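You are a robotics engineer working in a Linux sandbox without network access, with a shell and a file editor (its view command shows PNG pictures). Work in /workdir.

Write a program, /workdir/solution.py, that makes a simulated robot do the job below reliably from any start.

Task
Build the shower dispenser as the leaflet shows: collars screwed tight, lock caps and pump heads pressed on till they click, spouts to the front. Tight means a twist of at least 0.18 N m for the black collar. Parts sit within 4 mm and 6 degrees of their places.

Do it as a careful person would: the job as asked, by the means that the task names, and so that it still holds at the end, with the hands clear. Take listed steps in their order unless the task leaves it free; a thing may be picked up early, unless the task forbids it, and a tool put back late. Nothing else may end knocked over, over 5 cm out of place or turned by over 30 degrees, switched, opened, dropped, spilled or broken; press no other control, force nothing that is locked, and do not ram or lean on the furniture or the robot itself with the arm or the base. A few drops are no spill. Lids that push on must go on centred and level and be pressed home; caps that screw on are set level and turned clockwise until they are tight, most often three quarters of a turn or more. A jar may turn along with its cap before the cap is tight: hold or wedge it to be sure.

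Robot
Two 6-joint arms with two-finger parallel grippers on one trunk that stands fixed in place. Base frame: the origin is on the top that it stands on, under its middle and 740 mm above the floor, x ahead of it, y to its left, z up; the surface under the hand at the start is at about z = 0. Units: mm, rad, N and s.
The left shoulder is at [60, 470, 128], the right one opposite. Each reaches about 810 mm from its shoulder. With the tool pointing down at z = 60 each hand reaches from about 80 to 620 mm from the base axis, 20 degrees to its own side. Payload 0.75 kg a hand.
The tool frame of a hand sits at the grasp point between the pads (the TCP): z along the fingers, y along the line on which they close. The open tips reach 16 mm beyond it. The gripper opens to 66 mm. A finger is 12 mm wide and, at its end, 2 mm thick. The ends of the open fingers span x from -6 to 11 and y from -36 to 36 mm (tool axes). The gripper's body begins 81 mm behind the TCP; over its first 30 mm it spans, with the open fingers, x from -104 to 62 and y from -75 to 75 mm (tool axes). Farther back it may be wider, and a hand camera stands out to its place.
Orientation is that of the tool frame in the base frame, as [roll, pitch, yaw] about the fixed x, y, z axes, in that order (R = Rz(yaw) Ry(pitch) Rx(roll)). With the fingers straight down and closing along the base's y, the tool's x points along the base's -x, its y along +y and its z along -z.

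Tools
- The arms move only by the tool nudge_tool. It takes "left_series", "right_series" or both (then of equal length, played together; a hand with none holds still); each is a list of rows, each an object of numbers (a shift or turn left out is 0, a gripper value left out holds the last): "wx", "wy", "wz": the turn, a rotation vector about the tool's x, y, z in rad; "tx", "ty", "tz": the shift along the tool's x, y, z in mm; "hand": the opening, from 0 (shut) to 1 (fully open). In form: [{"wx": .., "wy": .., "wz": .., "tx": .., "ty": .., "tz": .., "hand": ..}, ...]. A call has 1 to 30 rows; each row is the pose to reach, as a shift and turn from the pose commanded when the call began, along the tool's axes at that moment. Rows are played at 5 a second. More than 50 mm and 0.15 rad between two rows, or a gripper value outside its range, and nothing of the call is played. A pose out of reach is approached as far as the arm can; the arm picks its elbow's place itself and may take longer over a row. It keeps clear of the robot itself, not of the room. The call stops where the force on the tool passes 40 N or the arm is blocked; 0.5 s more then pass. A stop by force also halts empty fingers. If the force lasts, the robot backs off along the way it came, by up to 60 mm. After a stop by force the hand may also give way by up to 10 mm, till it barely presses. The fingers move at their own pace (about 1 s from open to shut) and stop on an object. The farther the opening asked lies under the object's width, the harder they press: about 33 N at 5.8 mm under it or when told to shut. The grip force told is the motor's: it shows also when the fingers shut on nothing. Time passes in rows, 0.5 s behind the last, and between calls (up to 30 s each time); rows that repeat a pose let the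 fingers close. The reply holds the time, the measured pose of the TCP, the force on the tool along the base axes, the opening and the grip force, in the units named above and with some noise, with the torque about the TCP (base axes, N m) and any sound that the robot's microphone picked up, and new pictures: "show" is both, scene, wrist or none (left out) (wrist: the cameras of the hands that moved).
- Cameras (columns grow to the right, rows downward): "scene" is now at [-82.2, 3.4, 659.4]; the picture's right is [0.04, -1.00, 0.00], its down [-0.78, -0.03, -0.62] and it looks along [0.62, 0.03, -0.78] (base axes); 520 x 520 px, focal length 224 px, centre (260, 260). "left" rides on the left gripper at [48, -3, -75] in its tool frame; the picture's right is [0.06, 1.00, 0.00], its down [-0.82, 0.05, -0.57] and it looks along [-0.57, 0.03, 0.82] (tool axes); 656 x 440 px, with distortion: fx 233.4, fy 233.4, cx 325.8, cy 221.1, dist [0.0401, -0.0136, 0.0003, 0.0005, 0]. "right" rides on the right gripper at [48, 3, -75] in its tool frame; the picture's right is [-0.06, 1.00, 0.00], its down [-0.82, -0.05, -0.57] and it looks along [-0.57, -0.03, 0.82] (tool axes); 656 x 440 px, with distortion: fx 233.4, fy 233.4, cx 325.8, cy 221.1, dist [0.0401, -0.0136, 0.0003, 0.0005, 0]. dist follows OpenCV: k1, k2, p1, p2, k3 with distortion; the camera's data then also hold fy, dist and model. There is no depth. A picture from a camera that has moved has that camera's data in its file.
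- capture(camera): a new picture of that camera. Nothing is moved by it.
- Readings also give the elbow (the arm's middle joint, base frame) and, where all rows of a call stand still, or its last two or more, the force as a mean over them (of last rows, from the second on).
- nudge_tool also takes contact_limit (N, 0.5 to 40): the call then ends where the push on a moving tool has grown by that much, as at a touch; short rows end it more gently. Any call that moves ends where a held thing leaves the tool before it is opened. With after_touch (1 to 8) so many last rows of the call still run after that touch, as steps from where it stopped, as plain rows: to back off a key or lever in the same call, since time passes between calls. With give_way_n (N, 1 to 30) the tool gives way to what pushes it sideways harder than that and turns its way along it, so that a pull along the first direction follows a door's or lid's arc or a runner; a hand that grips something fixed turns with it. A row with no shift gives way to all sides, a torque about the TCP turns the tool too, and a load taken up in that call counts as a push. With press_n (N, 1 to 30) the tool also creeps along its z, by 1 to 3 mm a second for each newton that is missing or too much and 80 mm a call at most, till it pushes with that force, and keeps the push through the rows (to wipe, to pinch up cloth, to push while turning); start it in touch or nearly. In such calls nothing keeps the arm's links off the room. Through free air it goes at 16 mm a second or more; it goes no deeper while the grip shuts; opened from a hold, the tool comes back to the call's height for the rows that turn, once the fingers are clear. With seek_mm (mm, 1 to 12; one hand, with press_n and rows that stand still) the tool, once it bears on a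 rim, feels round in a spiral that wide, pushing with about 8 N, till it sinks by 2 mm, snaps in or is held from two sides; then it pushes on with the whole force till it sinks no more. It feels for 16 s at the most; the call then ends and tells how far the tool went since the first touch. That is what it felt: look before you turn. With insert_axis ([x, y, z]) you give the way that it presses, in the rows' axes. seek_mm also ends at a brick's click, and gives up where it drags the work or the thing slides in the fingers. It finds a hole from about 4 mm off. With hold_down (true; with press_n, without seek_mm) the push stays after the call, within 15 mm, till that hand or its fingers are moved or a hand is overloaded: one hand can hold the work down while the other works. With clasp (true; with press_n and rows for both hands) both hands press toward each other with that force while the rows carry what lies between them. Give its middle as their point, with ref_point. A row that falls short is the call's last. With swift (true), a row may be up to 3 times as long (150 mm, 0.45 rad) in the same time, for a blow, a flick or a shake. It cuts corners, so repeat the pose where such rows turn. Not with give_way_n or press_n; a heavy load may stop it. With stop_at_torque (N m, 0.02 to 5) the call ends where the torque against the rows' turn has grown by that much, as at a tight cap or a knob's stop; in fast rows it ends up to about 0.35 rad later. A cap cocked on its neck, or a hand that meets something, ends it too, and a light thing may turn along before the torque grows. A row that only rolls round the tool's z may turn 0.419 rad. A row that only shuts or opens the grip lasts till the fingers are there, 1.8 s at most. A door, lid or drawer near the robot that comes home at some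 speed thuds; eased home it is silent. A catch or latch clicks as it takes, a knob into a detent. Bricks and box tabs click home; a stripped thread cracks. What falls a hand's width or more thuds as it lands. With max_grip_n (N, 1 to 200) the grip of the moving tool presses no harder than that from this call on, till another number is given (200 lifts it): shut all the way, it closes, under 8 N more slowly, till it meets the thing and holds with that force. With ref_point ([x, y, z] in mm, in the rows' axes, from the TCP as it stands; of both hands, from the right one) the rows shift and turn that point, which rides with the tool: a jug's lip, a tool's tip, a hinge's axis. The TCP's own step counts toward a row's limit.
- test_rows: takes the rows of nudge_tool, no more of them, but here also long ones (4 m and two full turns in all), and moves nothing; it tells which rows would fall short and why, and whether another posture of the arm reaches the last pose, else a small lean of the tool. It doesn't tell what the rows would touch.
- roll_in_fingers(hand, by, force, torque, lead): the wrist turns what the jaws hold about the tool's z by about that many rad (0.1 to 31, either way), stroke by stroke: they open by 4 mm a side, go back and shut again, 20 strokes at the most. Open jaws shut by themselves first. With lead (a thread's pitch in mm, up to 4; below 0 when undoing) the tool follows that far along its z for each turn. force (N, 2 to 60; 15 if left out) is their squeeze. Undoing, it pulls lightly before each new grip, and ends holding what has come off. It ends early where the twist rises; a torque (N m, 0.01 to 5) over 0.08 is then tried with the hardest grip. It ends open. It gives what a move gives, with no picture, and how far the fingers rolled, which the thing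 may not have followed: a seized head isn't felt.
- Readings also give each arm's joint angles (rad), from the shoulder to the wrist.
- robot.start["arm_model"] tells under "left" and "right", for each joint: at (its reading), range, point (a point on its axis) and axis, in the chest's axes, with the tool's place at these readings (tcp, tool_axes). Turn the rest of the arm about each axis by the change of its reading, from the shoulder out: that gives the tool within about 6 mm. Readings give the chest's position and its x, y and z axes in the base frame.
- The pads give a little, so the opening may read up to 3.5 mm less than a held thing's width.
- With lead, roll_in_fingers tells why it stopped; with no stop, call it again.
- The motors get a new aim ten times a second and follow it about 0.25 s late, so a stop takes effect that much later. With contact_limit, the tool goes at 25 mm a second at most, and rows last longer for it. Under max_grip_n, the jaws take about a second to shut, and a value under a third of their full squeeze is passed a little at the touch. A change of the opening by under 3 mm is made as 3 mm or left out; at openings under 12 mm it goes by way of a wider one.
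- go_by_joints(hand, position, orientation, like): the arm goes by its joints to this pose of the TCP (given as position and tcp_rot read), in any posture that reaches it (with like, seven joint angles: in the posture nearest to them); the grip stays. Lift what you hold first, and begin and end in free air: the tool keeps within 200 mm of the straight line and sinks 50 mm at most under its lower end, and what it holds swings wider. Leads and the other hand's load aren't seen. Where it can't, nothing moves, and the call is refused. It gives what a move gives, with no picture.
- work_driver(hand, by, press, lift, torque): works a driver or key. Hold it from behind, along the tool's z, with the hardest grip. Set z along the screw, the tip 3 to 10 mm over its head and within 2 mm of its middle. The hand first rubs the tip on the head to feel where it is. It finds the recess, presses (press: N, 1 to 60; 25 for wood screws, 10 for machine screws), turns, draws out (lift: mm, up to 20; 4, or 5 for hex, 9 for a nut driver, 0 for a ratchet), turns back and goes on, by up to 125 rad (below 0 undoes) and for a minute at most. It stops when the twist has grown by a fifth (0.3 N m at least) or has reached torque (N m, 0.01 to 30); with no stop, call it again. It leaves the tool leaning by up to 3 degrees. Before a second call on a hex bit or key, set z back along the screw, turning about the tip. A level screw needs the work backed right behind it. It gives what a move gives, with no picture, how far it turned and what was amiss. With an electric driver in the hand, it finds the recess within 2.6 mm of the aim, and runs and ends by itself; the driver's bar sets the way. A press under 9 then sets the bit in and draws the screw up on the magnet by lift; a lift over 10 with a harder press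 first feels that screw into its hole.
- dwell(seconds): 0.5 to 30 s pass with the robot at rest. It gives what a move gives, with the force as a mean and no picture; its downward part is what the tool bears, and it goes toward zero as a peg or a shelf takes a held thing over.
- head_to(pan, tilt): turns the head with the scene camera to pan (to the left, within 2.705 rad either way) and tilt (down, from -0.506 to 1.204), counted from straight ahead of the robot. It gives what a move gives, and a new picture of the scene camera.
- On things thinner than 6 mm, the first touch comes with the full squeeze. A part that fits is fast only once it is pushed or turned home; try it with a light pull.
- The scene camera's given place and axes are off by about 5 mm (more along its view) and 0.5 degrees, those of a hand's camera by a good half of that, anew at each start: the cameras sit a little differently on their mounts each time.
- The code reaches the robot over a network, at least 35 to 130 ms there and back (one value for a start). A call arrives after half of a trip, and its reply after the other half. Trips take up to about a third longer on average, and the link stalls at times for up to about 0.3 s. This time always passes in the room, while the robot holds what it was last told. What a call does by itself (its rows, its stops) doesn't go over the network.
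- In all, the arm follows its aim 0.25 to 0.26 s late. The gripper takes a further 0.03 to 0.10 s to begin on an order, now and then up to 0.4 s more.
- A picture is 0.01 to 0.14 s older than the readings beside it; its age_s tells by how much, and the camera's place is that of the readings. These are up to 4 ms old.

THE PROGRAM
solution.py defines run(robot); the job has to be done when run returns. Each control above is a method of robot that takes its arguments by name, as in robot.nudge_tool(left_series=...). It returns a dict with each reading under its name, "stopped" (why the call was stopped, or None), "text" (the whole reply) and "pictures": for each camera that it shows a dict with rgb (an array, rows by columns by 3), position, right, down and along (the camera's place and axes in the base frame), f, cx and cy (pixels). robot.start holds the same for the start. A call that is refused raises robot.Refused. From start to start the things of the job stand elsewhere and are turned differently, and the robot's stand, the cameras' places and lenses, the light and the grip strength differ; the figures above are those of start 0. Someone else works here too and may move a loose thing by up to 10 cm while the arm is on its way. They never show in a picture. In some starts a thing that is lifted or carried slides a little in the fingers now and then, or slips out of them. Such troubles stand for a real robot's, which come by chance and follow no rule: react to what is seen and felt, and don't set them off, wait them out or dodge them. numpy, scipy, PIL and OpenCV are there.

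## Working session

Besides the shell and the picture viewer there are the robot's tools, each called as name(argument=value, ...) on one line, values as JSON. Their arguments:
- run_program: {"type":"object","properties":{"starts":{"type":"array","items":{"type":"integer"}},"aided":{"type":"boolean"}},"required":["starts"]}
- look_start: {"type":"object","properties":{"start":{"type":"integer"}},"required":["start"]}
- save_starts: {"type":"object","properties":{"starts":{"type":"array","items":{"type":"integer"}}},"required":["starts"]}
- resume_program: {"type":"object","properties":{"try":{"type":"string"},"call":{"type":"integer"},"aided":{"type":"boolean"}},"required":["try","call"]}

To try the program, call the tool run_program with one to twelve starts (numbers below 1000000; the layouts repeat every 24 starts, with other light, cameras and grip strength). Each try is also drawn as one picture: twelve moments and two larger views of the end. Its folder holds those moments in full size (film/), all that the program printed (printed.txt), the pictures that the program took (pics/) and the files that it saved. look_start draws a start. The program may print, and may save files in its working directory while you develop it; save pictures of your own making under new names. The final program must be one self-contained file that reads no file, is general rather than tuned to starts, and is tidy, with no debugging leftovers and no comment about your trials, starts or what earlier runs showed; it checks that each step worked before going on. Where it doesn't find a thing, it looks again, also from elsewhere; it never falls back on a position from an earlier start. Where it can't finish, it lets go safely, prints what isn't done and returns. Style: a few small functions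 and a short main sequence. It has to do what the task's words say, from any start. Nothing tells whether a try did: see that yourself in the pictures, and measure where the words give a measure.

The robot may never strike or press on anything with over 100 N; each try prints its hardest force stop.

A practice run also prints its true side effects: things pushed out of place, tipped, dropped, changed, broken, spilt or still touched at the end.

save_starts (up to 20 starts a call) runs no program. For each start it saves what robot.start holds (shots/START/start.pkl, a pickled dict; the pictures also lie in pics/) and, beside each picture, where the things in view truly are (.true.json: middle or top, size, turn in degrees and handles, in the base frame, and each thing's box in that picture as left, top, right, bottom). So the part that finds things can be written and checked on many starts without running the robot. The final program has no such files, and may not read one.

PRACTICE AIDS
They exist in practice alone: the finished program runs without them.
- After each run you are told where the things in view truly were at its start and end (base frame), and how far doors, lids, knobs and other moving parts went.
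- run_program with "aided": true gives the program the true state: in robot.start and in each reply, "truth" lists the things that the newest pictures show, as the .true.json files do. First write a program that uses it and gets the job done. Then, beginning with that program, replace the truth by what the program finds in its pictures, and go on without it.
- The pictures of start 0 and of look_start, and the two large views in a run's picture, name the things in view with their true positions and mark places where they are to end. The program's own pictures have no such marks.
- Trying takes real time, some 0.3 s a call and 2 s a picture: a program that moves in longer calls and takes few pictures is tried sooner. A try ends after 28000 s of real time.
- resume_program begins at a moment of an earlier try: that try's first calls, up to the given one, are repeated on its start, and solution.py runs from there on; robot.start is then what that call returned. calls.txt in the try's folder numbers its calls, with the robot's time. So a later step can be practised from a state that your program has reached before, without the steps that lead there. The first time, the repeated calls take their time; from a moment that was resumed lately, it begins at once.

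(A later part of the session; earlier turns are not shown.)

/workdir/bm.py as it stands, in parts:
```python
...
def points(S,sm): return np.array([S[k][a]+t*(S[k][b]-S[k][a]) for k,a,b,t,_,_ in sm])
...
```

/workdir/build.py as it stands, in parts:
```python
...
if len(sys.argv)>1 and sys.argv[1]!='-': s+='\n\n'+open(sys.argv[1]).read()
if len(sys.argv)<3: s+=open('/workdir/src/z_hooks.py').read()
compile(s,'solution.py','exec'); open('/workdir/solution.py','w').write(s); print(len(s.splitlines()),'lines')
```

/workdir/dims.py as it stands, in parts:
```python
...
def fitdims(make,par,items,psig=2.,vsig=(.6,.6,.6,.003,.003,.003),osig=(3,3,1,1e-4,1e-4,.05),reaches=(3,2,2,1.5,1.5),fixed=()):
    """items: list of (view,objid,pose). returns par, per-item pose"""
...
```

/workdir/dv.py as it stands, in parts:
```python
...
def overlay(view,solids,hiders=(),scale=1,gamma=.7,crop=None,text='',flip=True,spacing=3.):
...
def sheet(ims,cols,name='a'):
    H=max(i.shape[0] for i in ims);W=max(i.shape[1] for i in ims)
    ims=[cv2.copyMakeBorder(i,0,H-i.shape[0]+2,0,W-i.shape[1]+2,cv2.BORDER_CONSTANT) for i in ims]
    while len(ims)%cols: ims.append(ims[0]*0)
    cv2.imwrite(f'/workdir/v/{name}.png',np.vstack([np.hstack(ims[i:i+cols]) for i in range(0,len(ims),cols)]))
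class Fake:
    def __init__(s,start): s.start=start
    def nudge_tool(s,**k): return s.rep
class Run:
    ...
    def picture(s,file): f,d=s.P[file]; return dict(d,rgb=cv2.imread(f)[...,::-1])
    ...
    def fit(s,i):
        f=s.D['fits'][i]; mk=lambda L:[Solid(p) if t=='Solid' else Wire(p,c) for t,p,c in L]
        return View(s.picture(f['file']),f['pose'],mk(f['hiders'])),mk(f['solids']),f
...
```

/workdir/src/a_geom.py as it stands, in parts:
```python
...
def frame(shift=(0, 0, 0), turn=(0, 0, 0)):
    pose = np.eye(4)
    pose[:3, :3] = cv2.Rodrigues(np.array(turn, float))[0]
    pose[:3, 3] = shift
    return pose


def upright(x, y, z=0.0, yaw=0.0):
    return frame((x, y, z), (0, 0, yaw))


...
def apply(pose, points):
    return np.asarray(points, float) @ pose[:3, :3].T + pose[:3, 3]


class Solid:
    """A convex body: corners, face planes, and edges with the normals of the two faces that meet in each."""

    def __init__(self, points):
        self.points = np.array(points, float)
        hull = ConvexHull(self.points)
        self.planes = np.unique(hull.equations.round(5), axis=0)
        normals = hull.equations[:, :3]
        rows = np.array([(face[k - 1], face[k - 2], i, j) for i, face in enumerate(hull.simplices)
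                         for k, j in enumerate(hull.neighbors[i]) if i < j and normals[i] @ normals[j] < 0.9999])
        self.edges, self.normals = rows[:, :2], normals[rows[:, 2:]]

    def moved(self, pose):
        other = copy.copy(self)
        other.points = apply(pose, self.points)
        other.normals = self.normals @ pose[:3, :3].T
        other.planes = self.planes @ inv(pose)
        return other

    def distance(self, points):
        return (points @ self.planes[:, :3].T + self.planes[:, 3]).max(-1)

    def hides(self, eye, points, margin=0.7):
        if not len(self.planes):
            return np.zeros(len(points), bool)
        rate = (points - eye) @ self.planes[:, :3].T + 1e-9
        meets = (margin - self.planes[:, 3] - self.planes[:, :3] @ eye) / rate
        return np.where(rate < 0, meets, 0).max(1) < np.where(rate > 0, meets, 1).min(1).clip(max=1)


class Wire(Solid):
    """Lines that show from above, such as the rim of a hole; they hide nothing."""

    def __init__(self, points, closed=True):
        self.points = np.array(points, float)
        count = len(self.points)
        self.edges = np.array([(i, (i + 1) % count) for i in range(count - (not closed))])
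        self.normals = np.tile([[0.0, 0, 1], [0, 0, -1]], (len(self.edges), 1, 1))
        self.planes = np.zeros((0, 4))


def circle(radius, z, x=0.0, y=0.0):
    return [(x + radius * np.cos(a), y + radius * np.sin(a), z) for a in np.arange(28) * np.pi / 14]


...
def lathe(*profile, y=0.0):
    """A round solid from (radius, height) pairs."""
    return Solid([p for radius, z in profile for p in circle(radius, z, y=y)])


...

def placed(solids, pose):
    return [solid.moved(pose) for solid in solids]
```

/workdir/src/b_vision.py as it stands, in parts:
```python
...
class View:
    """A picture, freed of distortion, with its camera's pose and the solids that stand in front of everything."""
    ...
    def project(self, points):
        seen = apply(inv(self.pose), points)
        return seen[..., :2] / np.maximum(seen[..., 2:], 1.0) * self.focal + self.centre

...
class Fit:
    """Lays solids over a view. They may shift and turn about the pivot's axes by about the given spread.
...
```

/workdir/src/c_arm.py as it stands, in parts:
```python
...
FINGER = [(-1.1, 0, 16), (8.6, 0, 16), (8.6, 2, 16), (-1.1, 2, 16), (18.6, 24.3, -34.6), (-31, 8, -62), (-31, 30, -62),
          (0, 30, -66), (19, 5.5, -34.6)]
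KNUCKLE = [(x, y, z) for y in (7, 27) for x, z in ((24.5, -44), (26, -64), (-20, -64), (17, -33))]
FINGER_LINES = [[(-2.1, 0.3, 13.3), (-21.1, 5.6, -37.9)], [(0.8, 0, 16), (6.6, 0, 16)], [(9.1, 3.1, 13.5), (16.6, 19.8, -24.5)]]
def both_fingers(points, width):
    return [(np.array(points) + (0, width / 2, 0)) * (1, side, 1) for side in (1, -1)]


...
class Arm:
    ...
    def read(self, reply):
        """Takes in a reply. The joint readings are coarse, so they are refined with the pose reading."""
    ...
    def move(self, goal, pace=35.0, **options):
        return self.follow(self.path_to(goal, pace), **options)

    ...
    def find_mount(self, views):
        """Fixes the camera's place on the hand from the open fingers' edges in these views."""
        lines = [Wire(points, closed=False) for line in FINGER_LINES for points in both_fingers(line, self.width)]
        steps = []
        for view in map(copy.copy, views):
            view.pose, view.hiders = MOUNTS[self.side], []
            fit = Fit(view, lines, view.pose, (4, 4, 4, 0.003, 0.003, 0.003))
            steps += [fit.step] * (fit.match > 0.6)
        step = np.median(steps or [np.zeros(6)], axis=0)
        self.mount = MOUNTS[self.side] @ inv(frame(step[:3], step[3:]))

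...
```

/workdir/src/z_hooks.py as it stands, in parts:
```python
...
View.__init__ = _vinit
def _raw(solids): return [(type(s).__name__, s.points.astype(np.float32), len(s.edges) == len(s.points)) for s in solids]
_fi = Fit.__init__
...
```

```bash
cd /workdir && cat > t17.py <<'EOF'
from dims import *
R=[Run('008_start4'),Run('008_start22')]
import sys
names=sys.argv[1].split(',')
ims=[]
for nm in names:
  for r in R:
    for n in r.D['notes']:
        if n['name']!=nm: continue
        v=View(r.picture(n['file']),n['pose']); c=v.project(n['p']); h=np.array([180,150])
        im=(255*(v.rgb.clip(0,255)/255)**.7).astype(np.uint8)[...,::-1]
        o=np.clip(c-h/2,0,v.size-h).astype(int); im=im[o[1]:o[1]+h[1],o[0]:o[0]+h[0]]
        ims.append(cv2.resize(im,None,fx=2,fy=2,interpolation=cv2.INTER_CUBIC)[::-1,::-1].copy())
sheet(ims,4)
EOF
python3 t17.py bottle,pump; cat tab.py; cat shots/4/pics/*scene*.true.json | head -c 2500
```

```text
import json,pickle
for s in range(24):
    th={}
    seen=[]
    for c in ['scene','left','right']:
        for t in json.load(open(f'shots/{s}/pics/000_{c}.true.json'))['things']:
            k=(t['name'],tuple(t['centre']))
            if k not in seen:
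                seen.append(k); th.setdefault(t['name'],[]).append((*[int(x) for x in t['centre'][:2]],int(t['yaw'])))
    d=pickle.load(open(f'shots/{s}/start.pkl','rb'))
    print(s,d['left_position'],d['right_position'],d['pictures']['scene']['position'],d['pictures']['scene']['f'],d['head pan, tilt'], d['pictures']['left']['f'],d['pictures']['right']['f'])
    print('   ',' | '.join(f"{k.replace('dispenser ','')}:{v}" for k,v in sorted(th.items())))
{"time_s": 0.0, "things": [{"name": "green dispenser bottle", "centre": [151.0, -8.0, 53.0], "size": [50.0, 50.0, 106.0], "yaw": 54.0, "tilt": 0, "foot_top_z": [0.0, 106.0], "box": [225, 290, 252, 324]}, {"name": "green name plate", "centre": [319.0, 88.0, 22.0], "size": [52.0, 7.0, 36.0], "yaw": -90.0, "tilt": 0, "foot_top_z": [4.0, 40.0], "box": [187, 256, 208, 266]}, {"name": "dip tube pump", "centre": [434.0, -394.0, 71.0], "size": [24.0, 24.0, 125.0], "yaw": -90.0, "tilt": 0, "foot_top_z": [8.0, 133.0], "box": [340, 181, 353, 211]}, {"name": "orange dispenser bottle", "centre": [455.0, -75.0, 53.0], "size": [50.0, 50.0, 106.0], "yaw": -62.0, "tilt": 0, "foot_top_z": [0.0, 106.0], "box": [234, 196, 256, 230]}, {"name": "orange name plate", "centre": [319.0, 212.0, 22.0], "size": [52.0, 7.0, 36.0], "yaw": -90.0, "tilt": 0, "foot_top_z": [4.0, 40.0], "box": [142, 264, 165, 274]}, {"name": "dip tube pump", "centre": [434.0, -450.0, 71.0], "size": [24.0, 24.0, 125.0], "yaw": -90.0, "tilt": 0, "foot_top_z": [8.0, 133.0], "box": [355, 178, 371, 209]}, {"name": "purple dispenser bottle", "centre": [390.0, 108.0, 53.0], "size": [50.0, 50.0, 106.0], "yaw": -115.0, "tilt": 0, "foot_top_z": [0.0, 106.0], "box": [174, 222, 201, 255]}, {"name": "purple name plate", "centre": [319.0, 150.0, 22.0], "size": [52.0, 7.0, 36.0], "yaw":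 -90.0, "tilt": 0, "foot_top_z": [4.0, 40.0], "box": [165, 260, 187, 270]}, {"name": "dip tube pump", "centre": [434.0, -506.0, 71.0], "size": [24.0, 24.0, 125.0], "yaw": -90.0, "tilt": 0, "foot_top_z": [8.0, 133.0], "box": [371, 176, 388, 206]}, {"name": "lock bar", "centre": [239.0, 140.0, 16.0], "size": [284.0, 42.0, 8.0], "yaw": -90.0, "tilt": 0, "foot_top_z": [12.0, 20.0], "box": [126, 274, 234, 309]}, {"name": "black collar", "centre": [361.0, -350.0, 9.0], "size": [33.0, 31.0, 18.0], "yaw": -92.0, "tilt": 0, "foot_top_z": [0.0, 18.0], "box": [330, 224, 342, 235]}, {"name": "pump head", "centre": [267.0, -402.0, 11.0], "size": [21.0, 43.0, 21.0], "yaw": -90.0, "tilt": 0, "foot_top_z": [0.0, 21.0], "box": [357, 243, 368, 256]}, {"name": "black collar", "centre": [340.0, -453.0, 9.0], "size": [33.0, 31.0, 18.0], "yaw": -89.0, "tilt": 0, "foot_top_z": [0.0, 18.0], "box": [363, 224, 375, 235]}, {"name": "pump head", "centre": [150.0, -369.0, 11.0], "size": [21.0, 43.0, 21.0], "yaw": -124.0, "tilt": 0, "foot_top_z": [0.0, 21.0], "box": [365, 279, 375, 294]}, {"name": "black collar", "centre": [311.0, -524.0, 9.0], "size": [33.0, 31.0, 18.0
```

View /workdir/v/a.png

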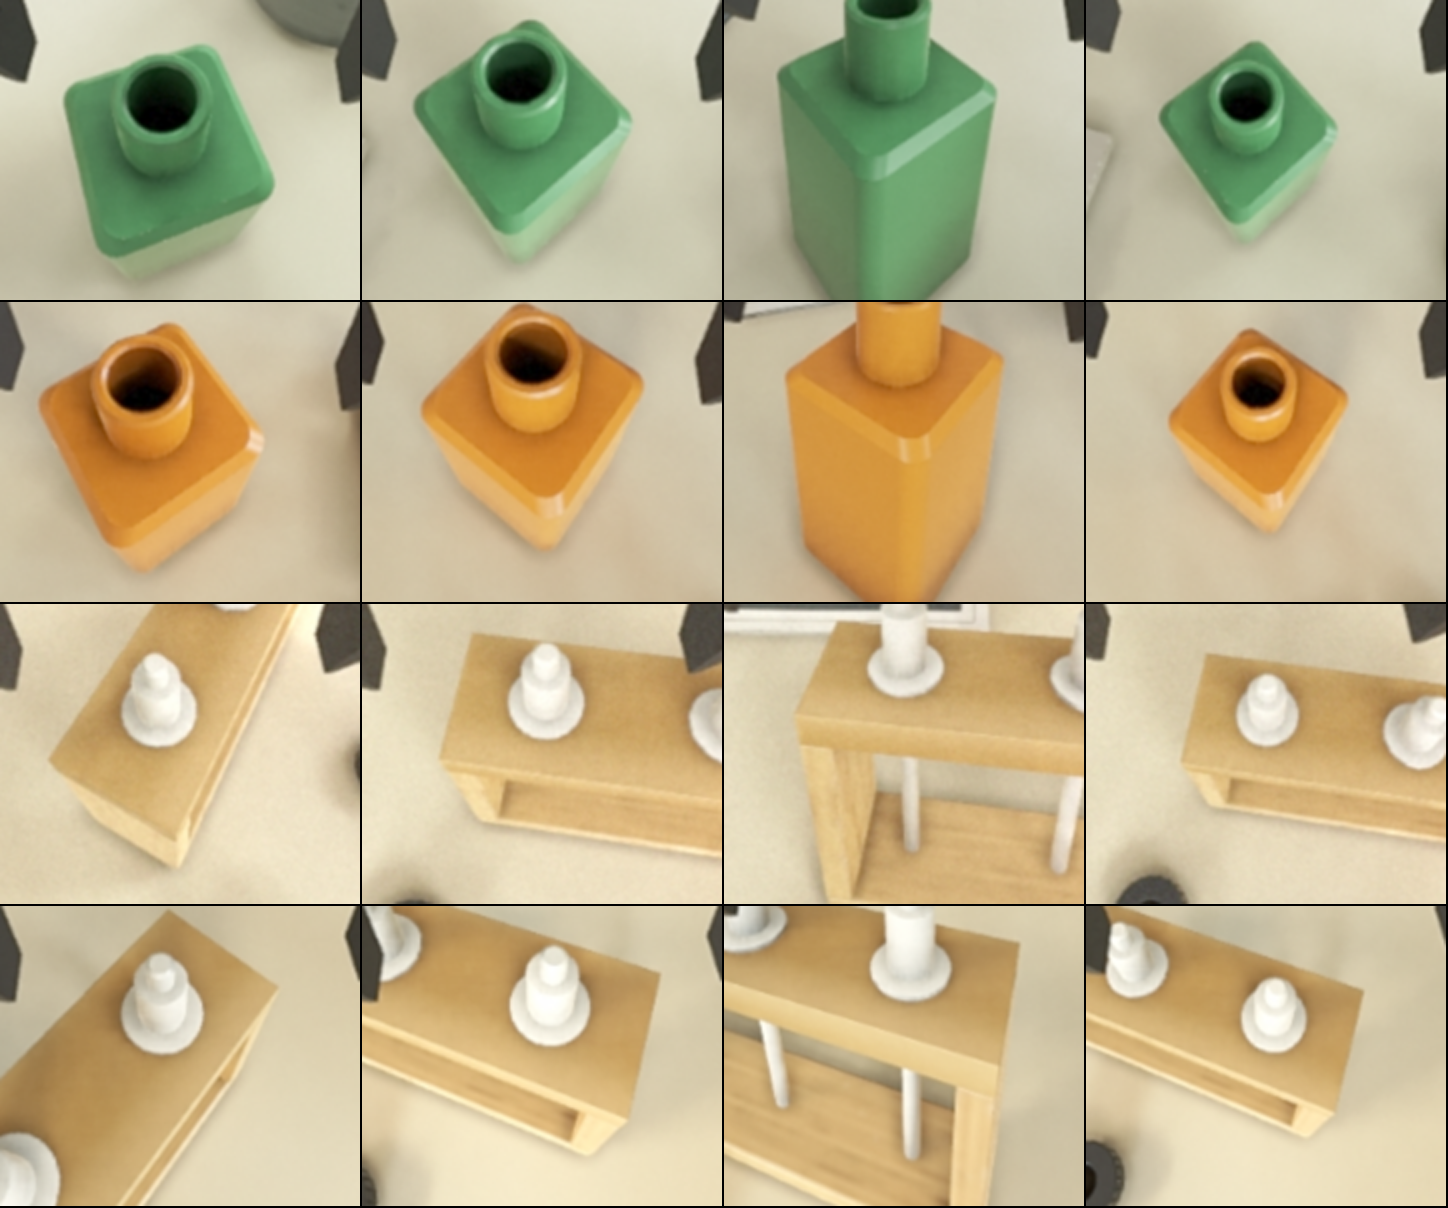

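```bash
cd /workdir && sed -i 's/h=np.array(\[180,150\])/h=np.array([int(sys.argv[2]),int(sys.argv[3])])/; s/fx=2,fy=2/fx=float(sys.argv[4]),fy=float(sys.argv[4])/' t17.py && python3 t17.py collar,head 100 80 3 && cp v/a.png v/b.png && python3 t17.py plate,bar 280 170 1.2
```

```text
(no output)
```

View /workdir/v/b.png

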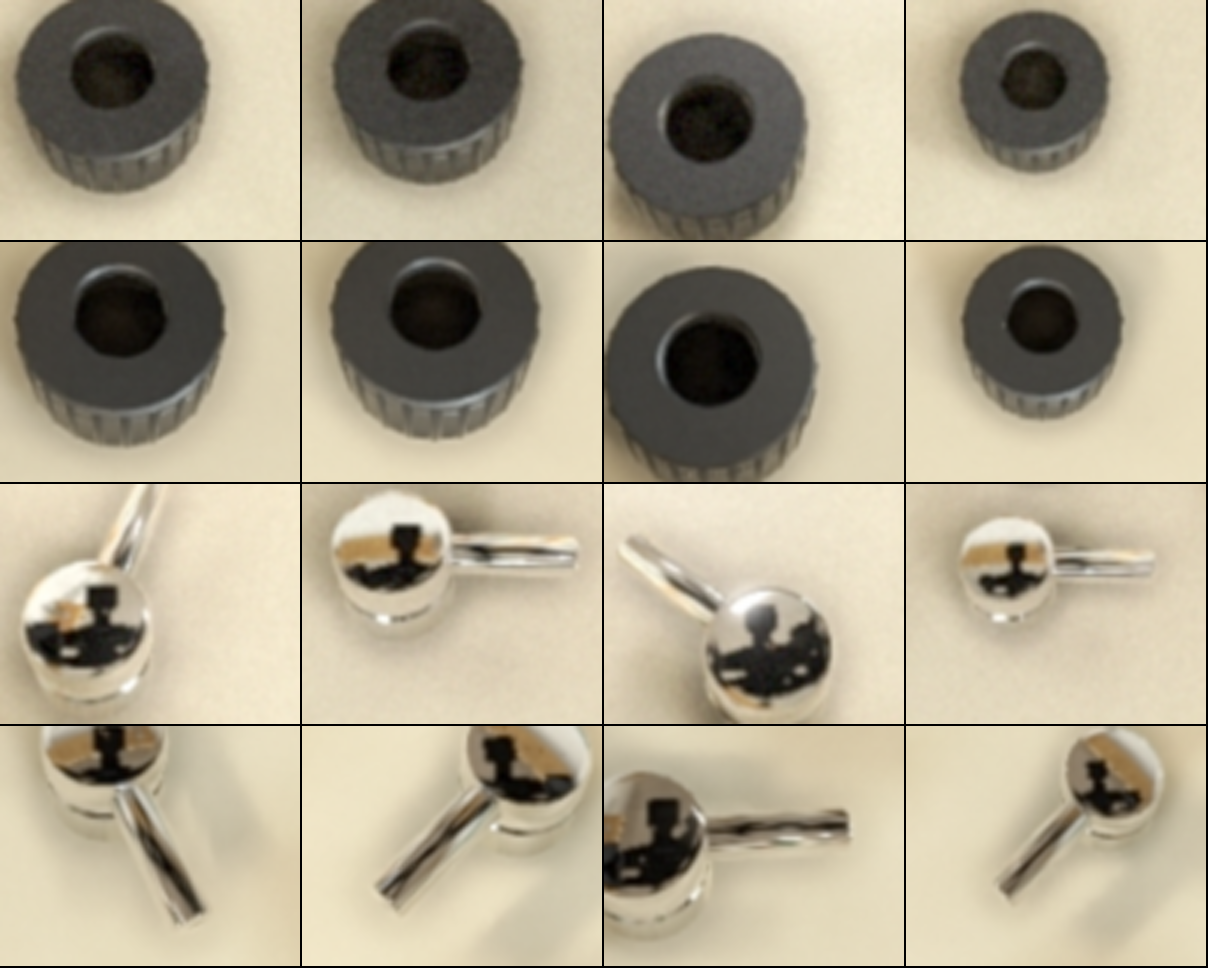

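View /workdir/v/a.png

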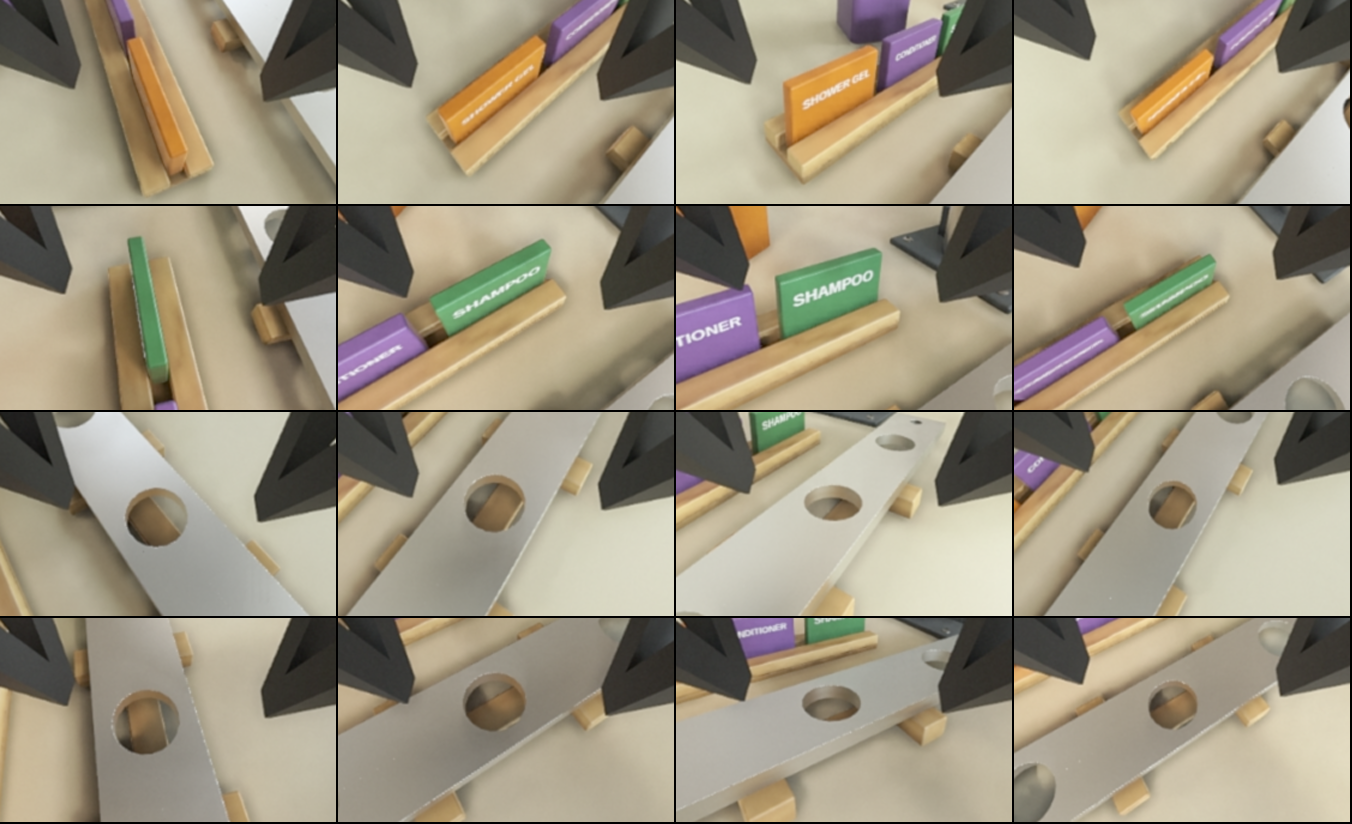

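```bash
cd /workdir && cat > t18.py <<'EOF'
from dims import *
R=[Run('008_start4'),Run('008_start22')]
def items(nm,yaws=(0,0),shift=lambda p,y:p):
    out=[]
    for k,r in enumerate(R):
        for n in r.D['notes']:
            if n['name']!=nm: continue
            fing=[Solid(p) for piece in (FINGER,KNUCKLE) for p in both_fingers(piece,n['width'])]
            v=View(r.picture(n['file']),n['pose'],placed(fing,n['tool']))
            th=[t for t in (r.D['start']['truth']['things'] if isinstance(r.D['start']['truth'],dict) else r.D['start']['truth']) if np.allclose(t['centre'],n['p'])][0]
            out.append((v,k,upright(*n['p'][:2],0,np.radians(th['yaw']))))
    return out
def pre(it,S,spread=(3,3,2,1e-4,1e-4,.05)):
    out=[]
    for v,k,T in it:
        f=Fit(v,placed(S,T),T,spread); print('  ',k,f.step*[1,1,1,57,57,57],'%.2f'%f.match); out.append((v,k,f.move@T))
    return out
def rsq(h,r,z): return [(sx*(h-r)+r*np.cos(a+k*np.pi/2),sy*(h-r)+r*np.sin(a+k*np.pi/2),z) for k,(sx,sy) in enumerate(((1,1),(-1,1),(-1,-1),(1,-1))) for a in np.linspace(0,np.pi/2,4)]
O=lambda d:type('o',(),d)
if __name__=='__main__':
    ims=[]
    mk=lambda g:[Solid(rsq(g.h,g.r,g.z0)+rsq(g.h,g.r,g.z1)+rsq(g.h2,g.r-1.5,g.z2)),lathe((g.nr,g.z2),(g.nr,g.top)),Wire(circle(g.ir,g.top))]
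    par=dict(h=25,r=5,z0=0,z1=83,h2=23,z2=86,nr=11,top=106,ir=8)
    it=pre(items('bottle'),mk(O(par)))
    S,P,o,d=fitdims(mk,par,it,vsig=(1,1,1,.003,.003,.003),fixed=('top',)); print(o)
    ims+=[overlay(it[i][0],placed(S,P[i]),scale=2,crop=(170,170)) for i in(0,2,5,6)]
    mk=lambda g:[lathe((g.fr,g.f0),(g.fr,g.f1)),lathe((g.br,g.f1),(g.br,g.b1)),lathe((g.sr,g.b1),(g.sr,g.top))]
    par=dict(fr=12,f0=100,f1=102,br=7,b1=121,sr=4,top=133)
    it=pre([(v,k,T) for v,k,T in items('pump')],mk(O(par)))
    S,P,o,d=fitdims(mk,par,it,vsig=(1,1,1,.003,.003,.003),fixed=('top',)); print(o)
    ims+=[overlay(it[i][0],placed(S,P[i]),scale=4,crop=(85,85)) for i in(0,2,5,6)]
    mk=lambda g:[lathe((g.r,0),(g.r,g.top)),Wire(circle(g.ir,g.top))]
    par=dict(r=15.5,top=18,ir=7.5)
    it=pre(items('collar'),mk(O(par)))
    S,P,o,d=fitdims(mk,par,it,vsig=(1,1,1,.003,.003,.003)); print(o)
    ims+=[overlay(it[i][0],placed(S,P[i]),scale=4,crop=(85,85)) for i in(0,2,5,6)]
    sheet(ims,4)
EOF
python3 t18.py
```

```text
   0 [ 2.49 -5.8  -5.91  0.    0.    0.12] 0.65
   0 [ 2.33 -6.32 -6.46  0.    0.   -0.06] 0.75
   0 [ 1.92 -6.9  -0.48  0.    0.   -0.14] 0.70
   0 [ 4.81 -3.16  1.28  0.    0.   -0.1 ] 0.63
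   1 [-5.92 -6.37 -4.9   0.    0.    0.37] 0.77
   1 [-6.21 -6.54 -5.15  0.    0.    0.15] 0.74
   1 [-6.45 -6.8   1.03  0.   -0.    0.43] 0.65
   1 [-5.75 -6.19 -5.17 -0.    0.    0.39] 0.69
h=25.33(0.14) r=6.24(0.20) z0=-0.18(0.69) z1=81.39(0.34) h2=22.83(0.12) z2=87.64(0.21) nr=10.53(0.07) top=106.00(0.00) ir=8.00(2.00) match 0.67
[[-0.17 -0.03  0.44 -0.    0.    0.  ]
 [-0.46 -0.28 -0.21 -0.    0.   -0.  ]]
   0 [ 1.19  7.14 -0.82 -0.   -0.   -0.01] 0.62
   0 [ 1.18  6.95 -0.46 -0.    0.   -0.19] 0.74
   0 [ 1.29  6.56  1.75 -0.    0.   -0.01] 0.51
   0 [ 0.85  6.82 -0.26 -0.   -0.   -0.07] 0.78
   1 [ 0.19  6.79 -1.59 -0.    0.    0.04] 0.75
   1 [ 0.1   7.42 -1.83 -0.   -0.   -0.02] 0.70
   1 [ 0.73  6.3  -1.05 -0.    0.    0.23] 0.48
   1 [ 0.46  7.12 -0.85 -0.    0.    0.06] 0.76
fr=11.89(0.08) f0=102.03(0.33) f1=102.15(0.31) br=6.77(0.06) b1=125.12(0.28) sr=3.46(0.07) top=133.00(0.00) match 0.86
[[ 0.02 -0.33 -0.27  0.   -0.   -0.  ]
 [-0.04 -0.08 -0.36  0.   -0.    0.  ]]
   0 [-1.42  6.26  4.28 -0.    0.   -0.14] 0.73
   0 [-0.8   5.55  4.18 -0.   -0.   -0.26] 0.70
   0 [-1.92  8.89  4.9  -0.   -0.    0.2 ] 0.68
   0 [-0.86  5.72  5.25 -0.    0.   -0.15] 0.74
   1 [-3.28  3.96  3.57 -0.   -0.    0.45] 0.67
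   1 [-2.37  4.02  3.52 -0.   -0.    0.2 ] 0.73
   1 [-5.01  5.9   3.9  -0.   -0.   -0.19] 0.81
   1 [-2.25  4.1   5.3  -0.   -0.    0.17] 0.75
r=16.21(0.10) top=15.21(0.25) ir=7.50(2.00) match 0.87
[[ 0.37  0.25  0.49  0.    0.    0.  ]
 [ 0.28  0.45  0.17 -0.    0.    0.01]]
```

View /workdir/v/a.png

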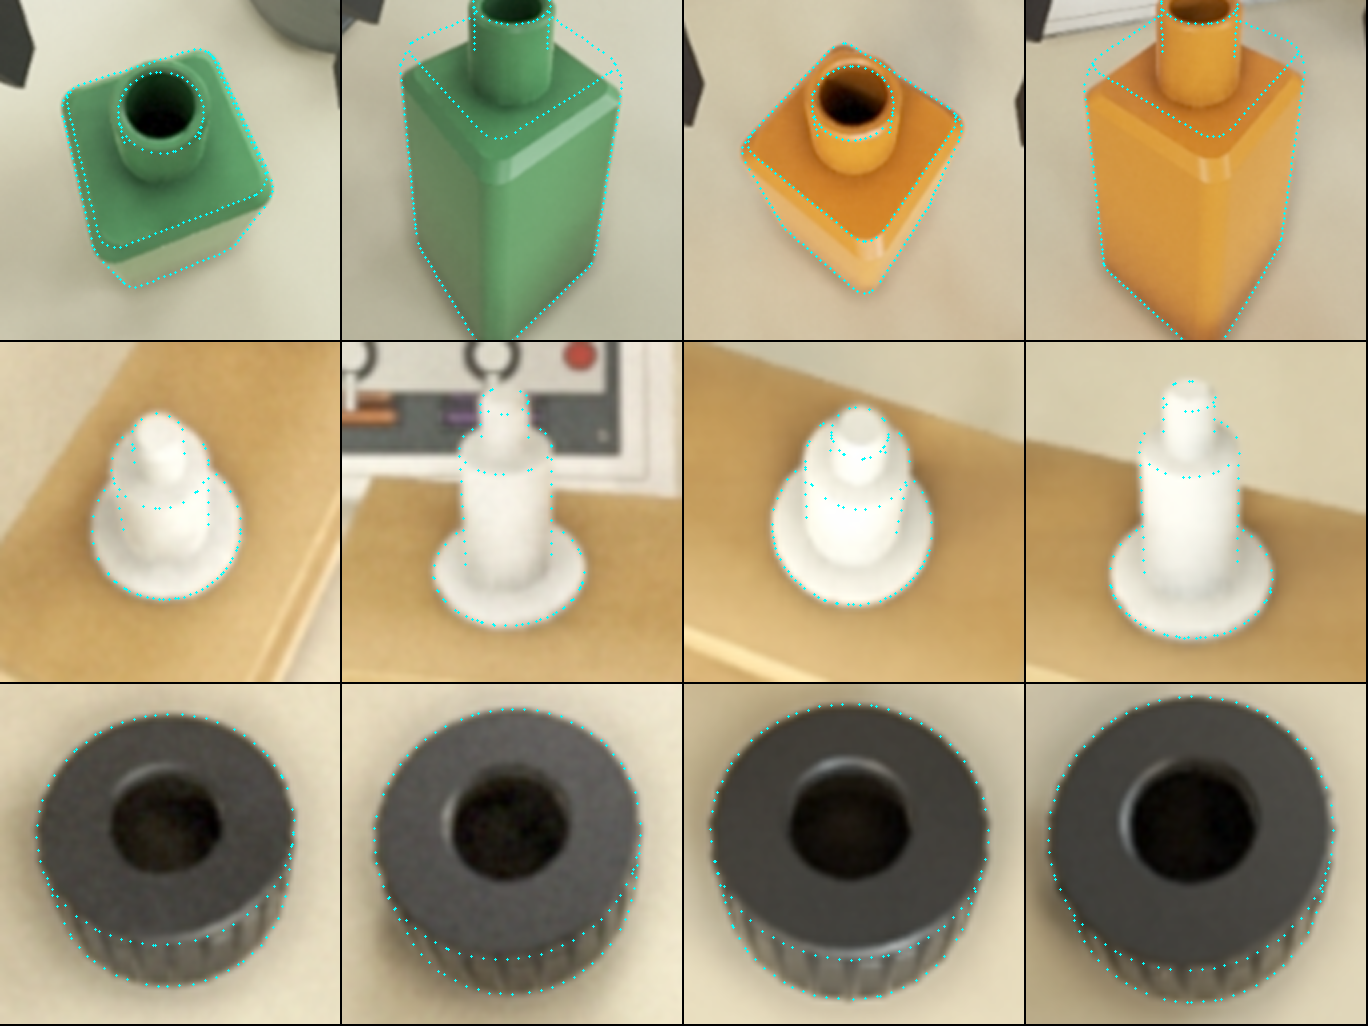

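```bash
cd /workdir && python3 - <<'EOF'
s=open('src/a_geom.py').read()
old=s[s.index('class Solid:'):s.index('    def moved(self, pose):')]
new='''class Solid:
    """A convex body: corners, face planes, and edges with the normals of the two faces that meet in each.

    Lines, such as the rims of holes, are further edges that show from above. A body may be lines alone.
    """

    def __init__(self, points=(), lines=()):
        self.points, self.planes = np.reshape(points, (-1, 3)).astype(float), np.zeros((0, 4))
        self.edges, self.normals = np.zeros((0, 2), int), np.zeros((0, 2, 3))
        if len(points):
            hull = ConvexHull(self.points)
            normals = hull.equations[:, :3]
            rows = np.array([(face[k - 1], face[k - 2], i, j) for i, face in enumerate(hull.simplices)
                             for k, j in enumerate(hull.neighbors[i]) if i < j and normals[i] @ normals[j] < 0.9999])
            self.planes, self.edges, self.normals = np.unique(hull.equations.round(5), axis=0), rows[:, :2], normals[rows[:, 2:]]
        for line in lines:
            self.edges = np.vstack([self.edges, len(self.points) + np.arange(len(line) - 1)[:, None] + (0, 1)])
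            self.normals = np.vstack([self.normals, np.tile([[0, 0, 1], [0, 0, -1]], (len(line) - 1, 1, 1))])
            self.points = np.vstack([self.points, line])

'''
s=s.replace(old,new)
old=s[s.index('class Wire(Solid):'):s.index('def placed')]
new='''def circle(radius, z, y=0.0):
    return [(radius * np.cos(a), y + radius * np.sin(a), z) for a in np.linspace(0, 2 * np.pi, 29)]


def rounded_square(half, radius, z):
    corner = [(half - radius + radius * np.cos(a), half - radius + radius * np.sin(a), z) for a in np.linspace(0, np.pi / 2, 4)]
    return [point for k in range(4) for point in apply(upright(0, 0, 0, k * np.pi / 2), corner)]


def lathe(*profile, y=0.0, bore=None):
    """A round solid from (radius, height) pairs, with the rim of a bore in its top."""
    return Solid([p for radius, z in profile for p in circle(radius, z, y)], [circle(bore, profile[-1][1], y)] if bore else ())


def block(x, y, z, lines=()):
    return Solid(list(itertools.product(x, y, z)), lines)


'''
s=s.replace(old,new); open('src/a_geom.py','w').write(s)
s=open('src/c_arm.py').read()
s=s.replace("lines = [Wire(points, closed=False) for line in FINGER_LINES for points in both_fingers(line, self.width)]","lines = [Solid(lines=both_fingers(line, self.width)) for line in FINGER_LINES]")
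open('src/c_arm.py','w').write(s)
s=open('src/z_hooks.py').read()
s=s.replace("def _raw(solids): return [(type(s).__name__, s.points.astype(np.float32), len(s.edges) == len(s.points)) for s in solids]","_SEEN = {}\ndef _raw(solids): return [_SEEN.setdefault(s.points.tobytes(), (s.points.astype(np.float32), s.planes.astype(np.float32), s.edges, s.normals.astype(np.float32))) for s in solids]")
open('src/z_hooks.py','w').write(s)
s=open('dv.py').read()
s=s.replace("mk=lambda L:[Solid(p) if t=='Solid' else Wire(p,c) for t,p,c in L]","mk=lambda L:[_mk(x) for x in L]")
s=s.replace("class Fake:","def _mk(x):\n    o=Solid(); o.points,o.planes,o.edges,o.normals=x[0].astype(float),x[1].astype(float),x[2],x[3].astype(float); return o\nclass Fake:")
open('dv.py','w').write(s)
s=open('t18.py').read()
s=s[:s.index("if __name__")]
s=s.replace("out.append((v,k,upright(*n['p'][:2],0,np.radians(th['yaw']))))","out.append((v,k,upright(n['p'][0]+6.3,n['p'][1]-(0 if n['side']=='right' else 1),0,np.radians(th['yaw']))))").replace("print('  ',k,f.step*[1,1,1,57,57,57],'%.2f'%f.match); ","print(' %d'%k,((f.move@T-T)[:3,3]).round(1),'%.2f'%f.match,end=''); ").replace("    return out\ndef rsq","    print(); return out\ndef rsq")
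s+='''
def do(nm,mk,par,scale,crop,fixed=(),which=(0,2,5,6),it=None,spread=(3,3,1,1e-4,1e-4,.05),**k):
    it=pre(it or items(nm),mk(O(par)),spread)
    S,P,o,d=fitdims(mk,par,it,vsig=(1,1,1,.003,.003,.003),fixed=fixed,**k); print('z',[round(p[2,3],1) for p in P])
    return [overlay(it[i][0],placed(S,P[i]),scale=scale,crop=crop) for i in which]
if __name__=='__main__':
    ims=do('bottle',lambda g:[Solid(rsq(g.h,g.r,g.z0)+rsq(g.h,g.r,g.z1)+rsq(g.h2,g.r-2,g.z2)),lathe((g.nr,g.z2),(g.nr,g.top),bore=g.ir)],dict(h=25,r=6,z0=0,z1=75,h2=22.5,z2=80,nr=10.5,top=106,ir=8),2,(150,150),('top',))
    ims+=do('plate',lambda g:[block((-g.w,g.w),(-g.t,g.t),(14,g.top))],dict(w=26,t=3.5,top=40),2.5,(120,120),('top',))
    ims+=do('bar',lambda g:[block((-g.l,g.l),(-g.w,g.w),(12,20),[[(x+p[0],p[1],20) for p in circle(r,0)] for x,r in((0,g.r),(80,g.r),(-80,g.r),(g.py,g.r2),(-g.py,g.r2))])],dict(l=142,w=21,r=13,py=128,r2=5),1,(300,300),which=(0,2,6,7))
    sheet(ims,4)
'''
open('t18.py','w').write(s)
EOF
python3 t18.py
```

```text
 0 [-0.1 -0.3  1.8] 0.53 0 [ 0.  -1.   1.4] 0.70 0 [ 0.3 -1.1  0.1] 0.69 0 [-0.1 -1.8  0.5] 0.60 1 [ 2.6 -0.4  0.9] 0.49 1 [ 2.4 -0.2  3.1] 0.72 1 [ 2.7 -0.3  1.3] 0.66 1 [ 2.4 -0.4  2.4] 0.71
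h=25.27(0.14) r=6.03(0.20) z0=-0.40(0.68) z1=73.75(0.32) h2=22.59(0.12) z2=79.43(0.18) nr=10.14(0.07) top=106.00(0.00) ir=8.59(0.08) match 0.69
z [np.float64(2.0), np.float64(1.7), np.float64(-0.2), np.float64(1.2), np.float64(2.7), np.float64(3.4), np.float64(1.0), np.float64(2.9)]
 0 [-0.5  1.8  0.2] 0.88 0 [-0.9  1.3 -1.2] 0.95 0 [-1.3  1.7 -0.4] 0.81 0 [-1.1  1.3 -0.7] 0.91 1 [ 2.   0.5 -0.6] 0.94 1 [1.9 1.1 0. ] 0.92 1 [ 3.2  0.9 -0.6] 0.61 1 [ 1.7  1.2 -0.5] 0.92
w=25.87(0.13) t=3.43(0.03) top=40.00(0.00) match 0.87
z [np.float64(0.8), np.float64(-1.4), np.float64(-0.2), np.float64(-0.8), np.float64(-0.3), np.float64(0.5), np.float64(-0.4), np.float64(-0.7)]
 0 [-0.5 -0.3  0.4] 0.87 0 [-0.4  0.   0.4] 0.75 0 [-0.4  0.3  0.1] 0.78 0 [-0.8  0.5  1.2] 0.88 1 [2.4 2.5 1.4] 0.90 1 [1.7 2.5 0.4] 0.84 1 [1.7 2.5 0.9] 0.79 1 [ 2.4  2.5 -0.1] 0.82
l=142.24(0.18) w=21.03(0.02) r=13.65(0.02) py=128.09(0.17) r2=4.59(0.09) match 0.90
z [np.float64(0.3), np.float64(0.4), np.float64(0.1), np.float64(1.0), np.float64(1.3), np.float64(0.4), np.float64(0.7), np.float64(0.0)]
```

View /workdir/v/a.png

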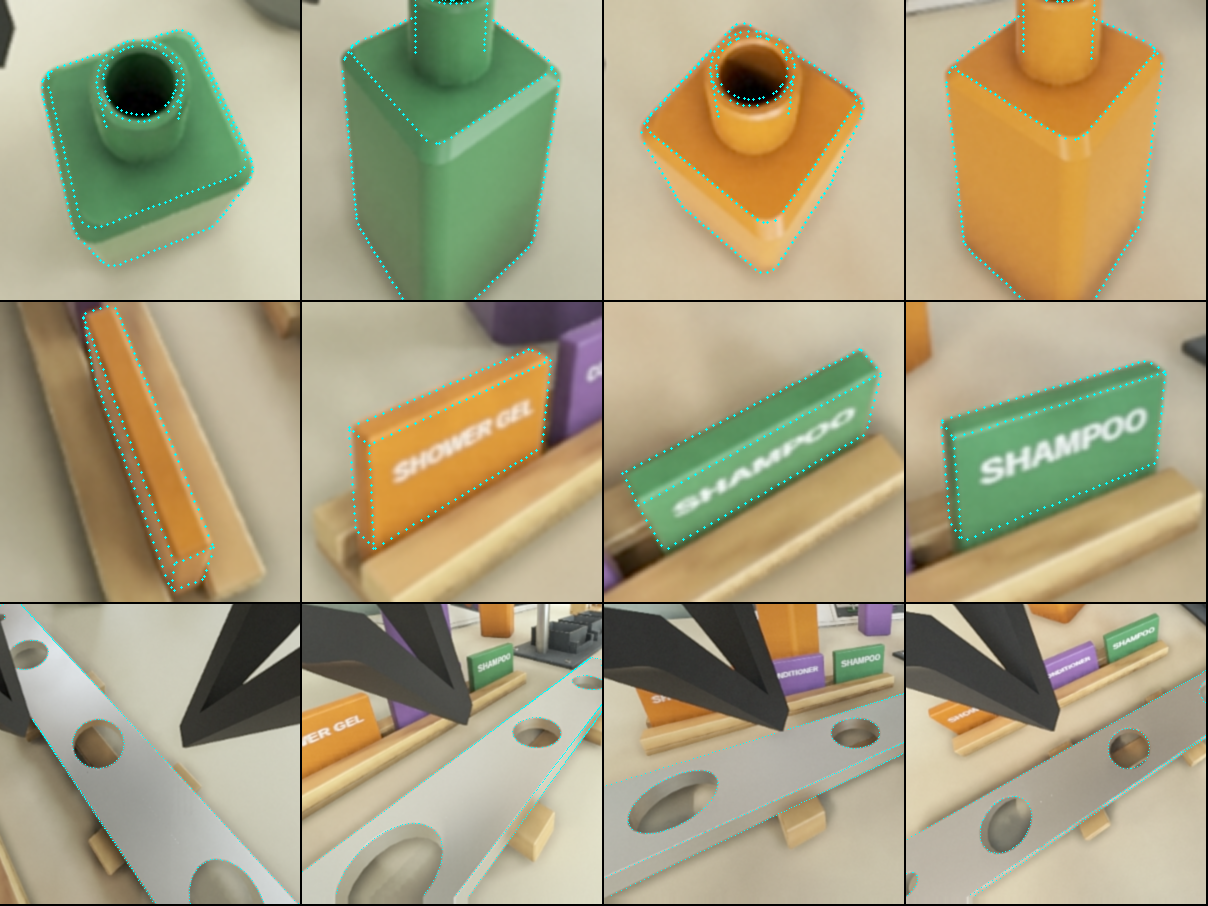

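```bash
cd /workdir && cat > t19.py <<'EOF'
from t18 import *
ims=do('bottle',lambda g:[Solid(rsq(g.h,g.r,g.z0)+rsq(g.h,g.r,g.z1)+rsq(g.h2,g.r-2,g.z2)),lathe((g.nr,g.z2),(g.nr,g.top-1),(g.nr-1,g.top),bore=g.ir)],dict(h=25,r=6,z0=0,z1=75,h2=22.5,z2=80,nr=11.8,top=106,ir=8.8),3,(100,100),('top',),spread=(3,3,.3,1e-4,1e-4,.05),osig=(3,3,.3,1e-4,1e-4,.05))
it=[(v,k,T@frame((0,-11,0))) for v,k,T in items('head')]
def head(g): return [lathe((g.r0,0),(g.r0,g.z1)),lathe((g.r,g.z1),(g.r,g.z2),(g.r*.6,g.z3),(1,21)),lathe((g.sr,10),(g.sr,g.sl)).moved(frame((0,0,g.sz),(-np.pi/2,0,0)))]
par=dict(r0=9.5,z1=5,r=10.5,z2=18,z3=20.3,sr=2.8,sl=32.5,sz=14)
it2=[]
for v,k,T in it:
    C=[T,T@frame((0,22,0),(0,0,np.pi))]; F=[Fit(v,placed(head(O(par)),c),c,(3,3,.3,1e-4,1e-4,.05)) for c in C]; j=int(np.argmax([f.match for f in F])); it2.append((v,k,C[j]))
ims+=do('head',head,par,3,(100,100),it=it2,which=range(8),spread=(3,3,.3,1e-4,1e-4,.05),osig=(3,3,.3,1e-4,1e-4,.05))
it=[(v,k,T@frame(((-56,56)[k]*-1,0,0))) for v,k,T in items('pump')]
ims+=do('rack',lambda g:[block((-g.l,g.l),(-g.w,g.w),(g.z0,g.z1))],dict(l=84,w=22,z0=90,z1=101),1,(300,300),it=it,spread=(1,1,.3,1e-4,1e-4,.01))
sheet(ims,4)
EOF
python3 t19.py; ls runs/004_start0/pics | wc -l; grep -l "cap" runs/004_start0/pics/*.true.json | head -3; ls runs/004_start0
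```

```text
 0 [-0.  -0.6  0.1] 0.54 0 [ 0.1 -1.2  0.4] 0.70 0 [ 0.3 -1.2 -0.1] 0.83 0 [ 0.2 -1.4  0.1] 0.58 1 [ 2.6 -0.6  0.3] 0.56 1 [ 2.7 -0.4  0.4] 0.50 1 [ 3.2 -0.5  0.3] 0.80 1 [ 2.7 -0.4  0.3] 0.67
h=25.27(0.10) r=6.20(0.19) z0=1.48(0.57) z1=75.77(0.28) h2=22.59(0.09) z2=81.22(0.17) nr=12.09(0.06) top=106.00(0.00) ir=8.96(0.06) match 0.76
z [np.float64(0.1), np.float64(-0.1), np.float64(-1.3), np.float64(-0.7), np.float64(1.1), np.float64(1.5), np.float64(-0.2), np.float64(0.9)]
 0 [ 1.6 -1.9 -0. ] 0.65 0 [ 2.8 -0.6 -0. ] 0.63 0 [ 0.2 -2.2 -0. ] 0.70 0 [ 1.2 -0.6  0. ] 0.67 1 [ 1.6  0.6 -0.1] 0.65 1 [ 1.5  1.6 -0. ] 0.67 1 [ 0.1  0.1 -0.1] 0.65 1 [ 1.2  1.  -0. ] 0.61
r0=9.58(0.43) z1=5.43(0.86) r=10.28(0.10) z2=17.05(0.77) z3=20.30(2.00) sr=2.43(0.05) sl=32.62(0.25) sz=14.11(0.77) match 0.72
z [np.float64(-0.5), np.float64(-0.1), np.float64(-0.7), np.float64(-0.1), np.float64(-0.4), np.float64(0.6), np.float64(0.7), np.float64(0.1)]
 0 [0.3 0.5 0.2] 0.62 0 [ 0.5 -0.2 -0.1] 0.83 0 [-0.6 -2.   0.7] 0.57 0 [ 0.4  0.1 -0.1] 0.91 1 [-0.5  0.1  0. ] 0.75 1 [ 0.3 -1.2 -0.4] 0.99 1 [-0.5 -1.6 -0.4] 0.79 1 [ 0.5 -1.3 -0.2] 0.98
l=84.45(0.52) w=21.64(0.14) z0=89.18(0.99) z1=101.50(0.94) match 0.93
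z [np.float64(0.6), np.float64(0.8), np.float64(0.5), np.float64(1.1), np.float64(-0.7), np.float64(-0.8), np.float64(-1.6), np.float64(-0.6)]
50
calls.txt
film
film.png
log.pkl
pics
printed.txt
solution.pygrep: runs/004_start0/pics/*.true.json: No such file or directory
```

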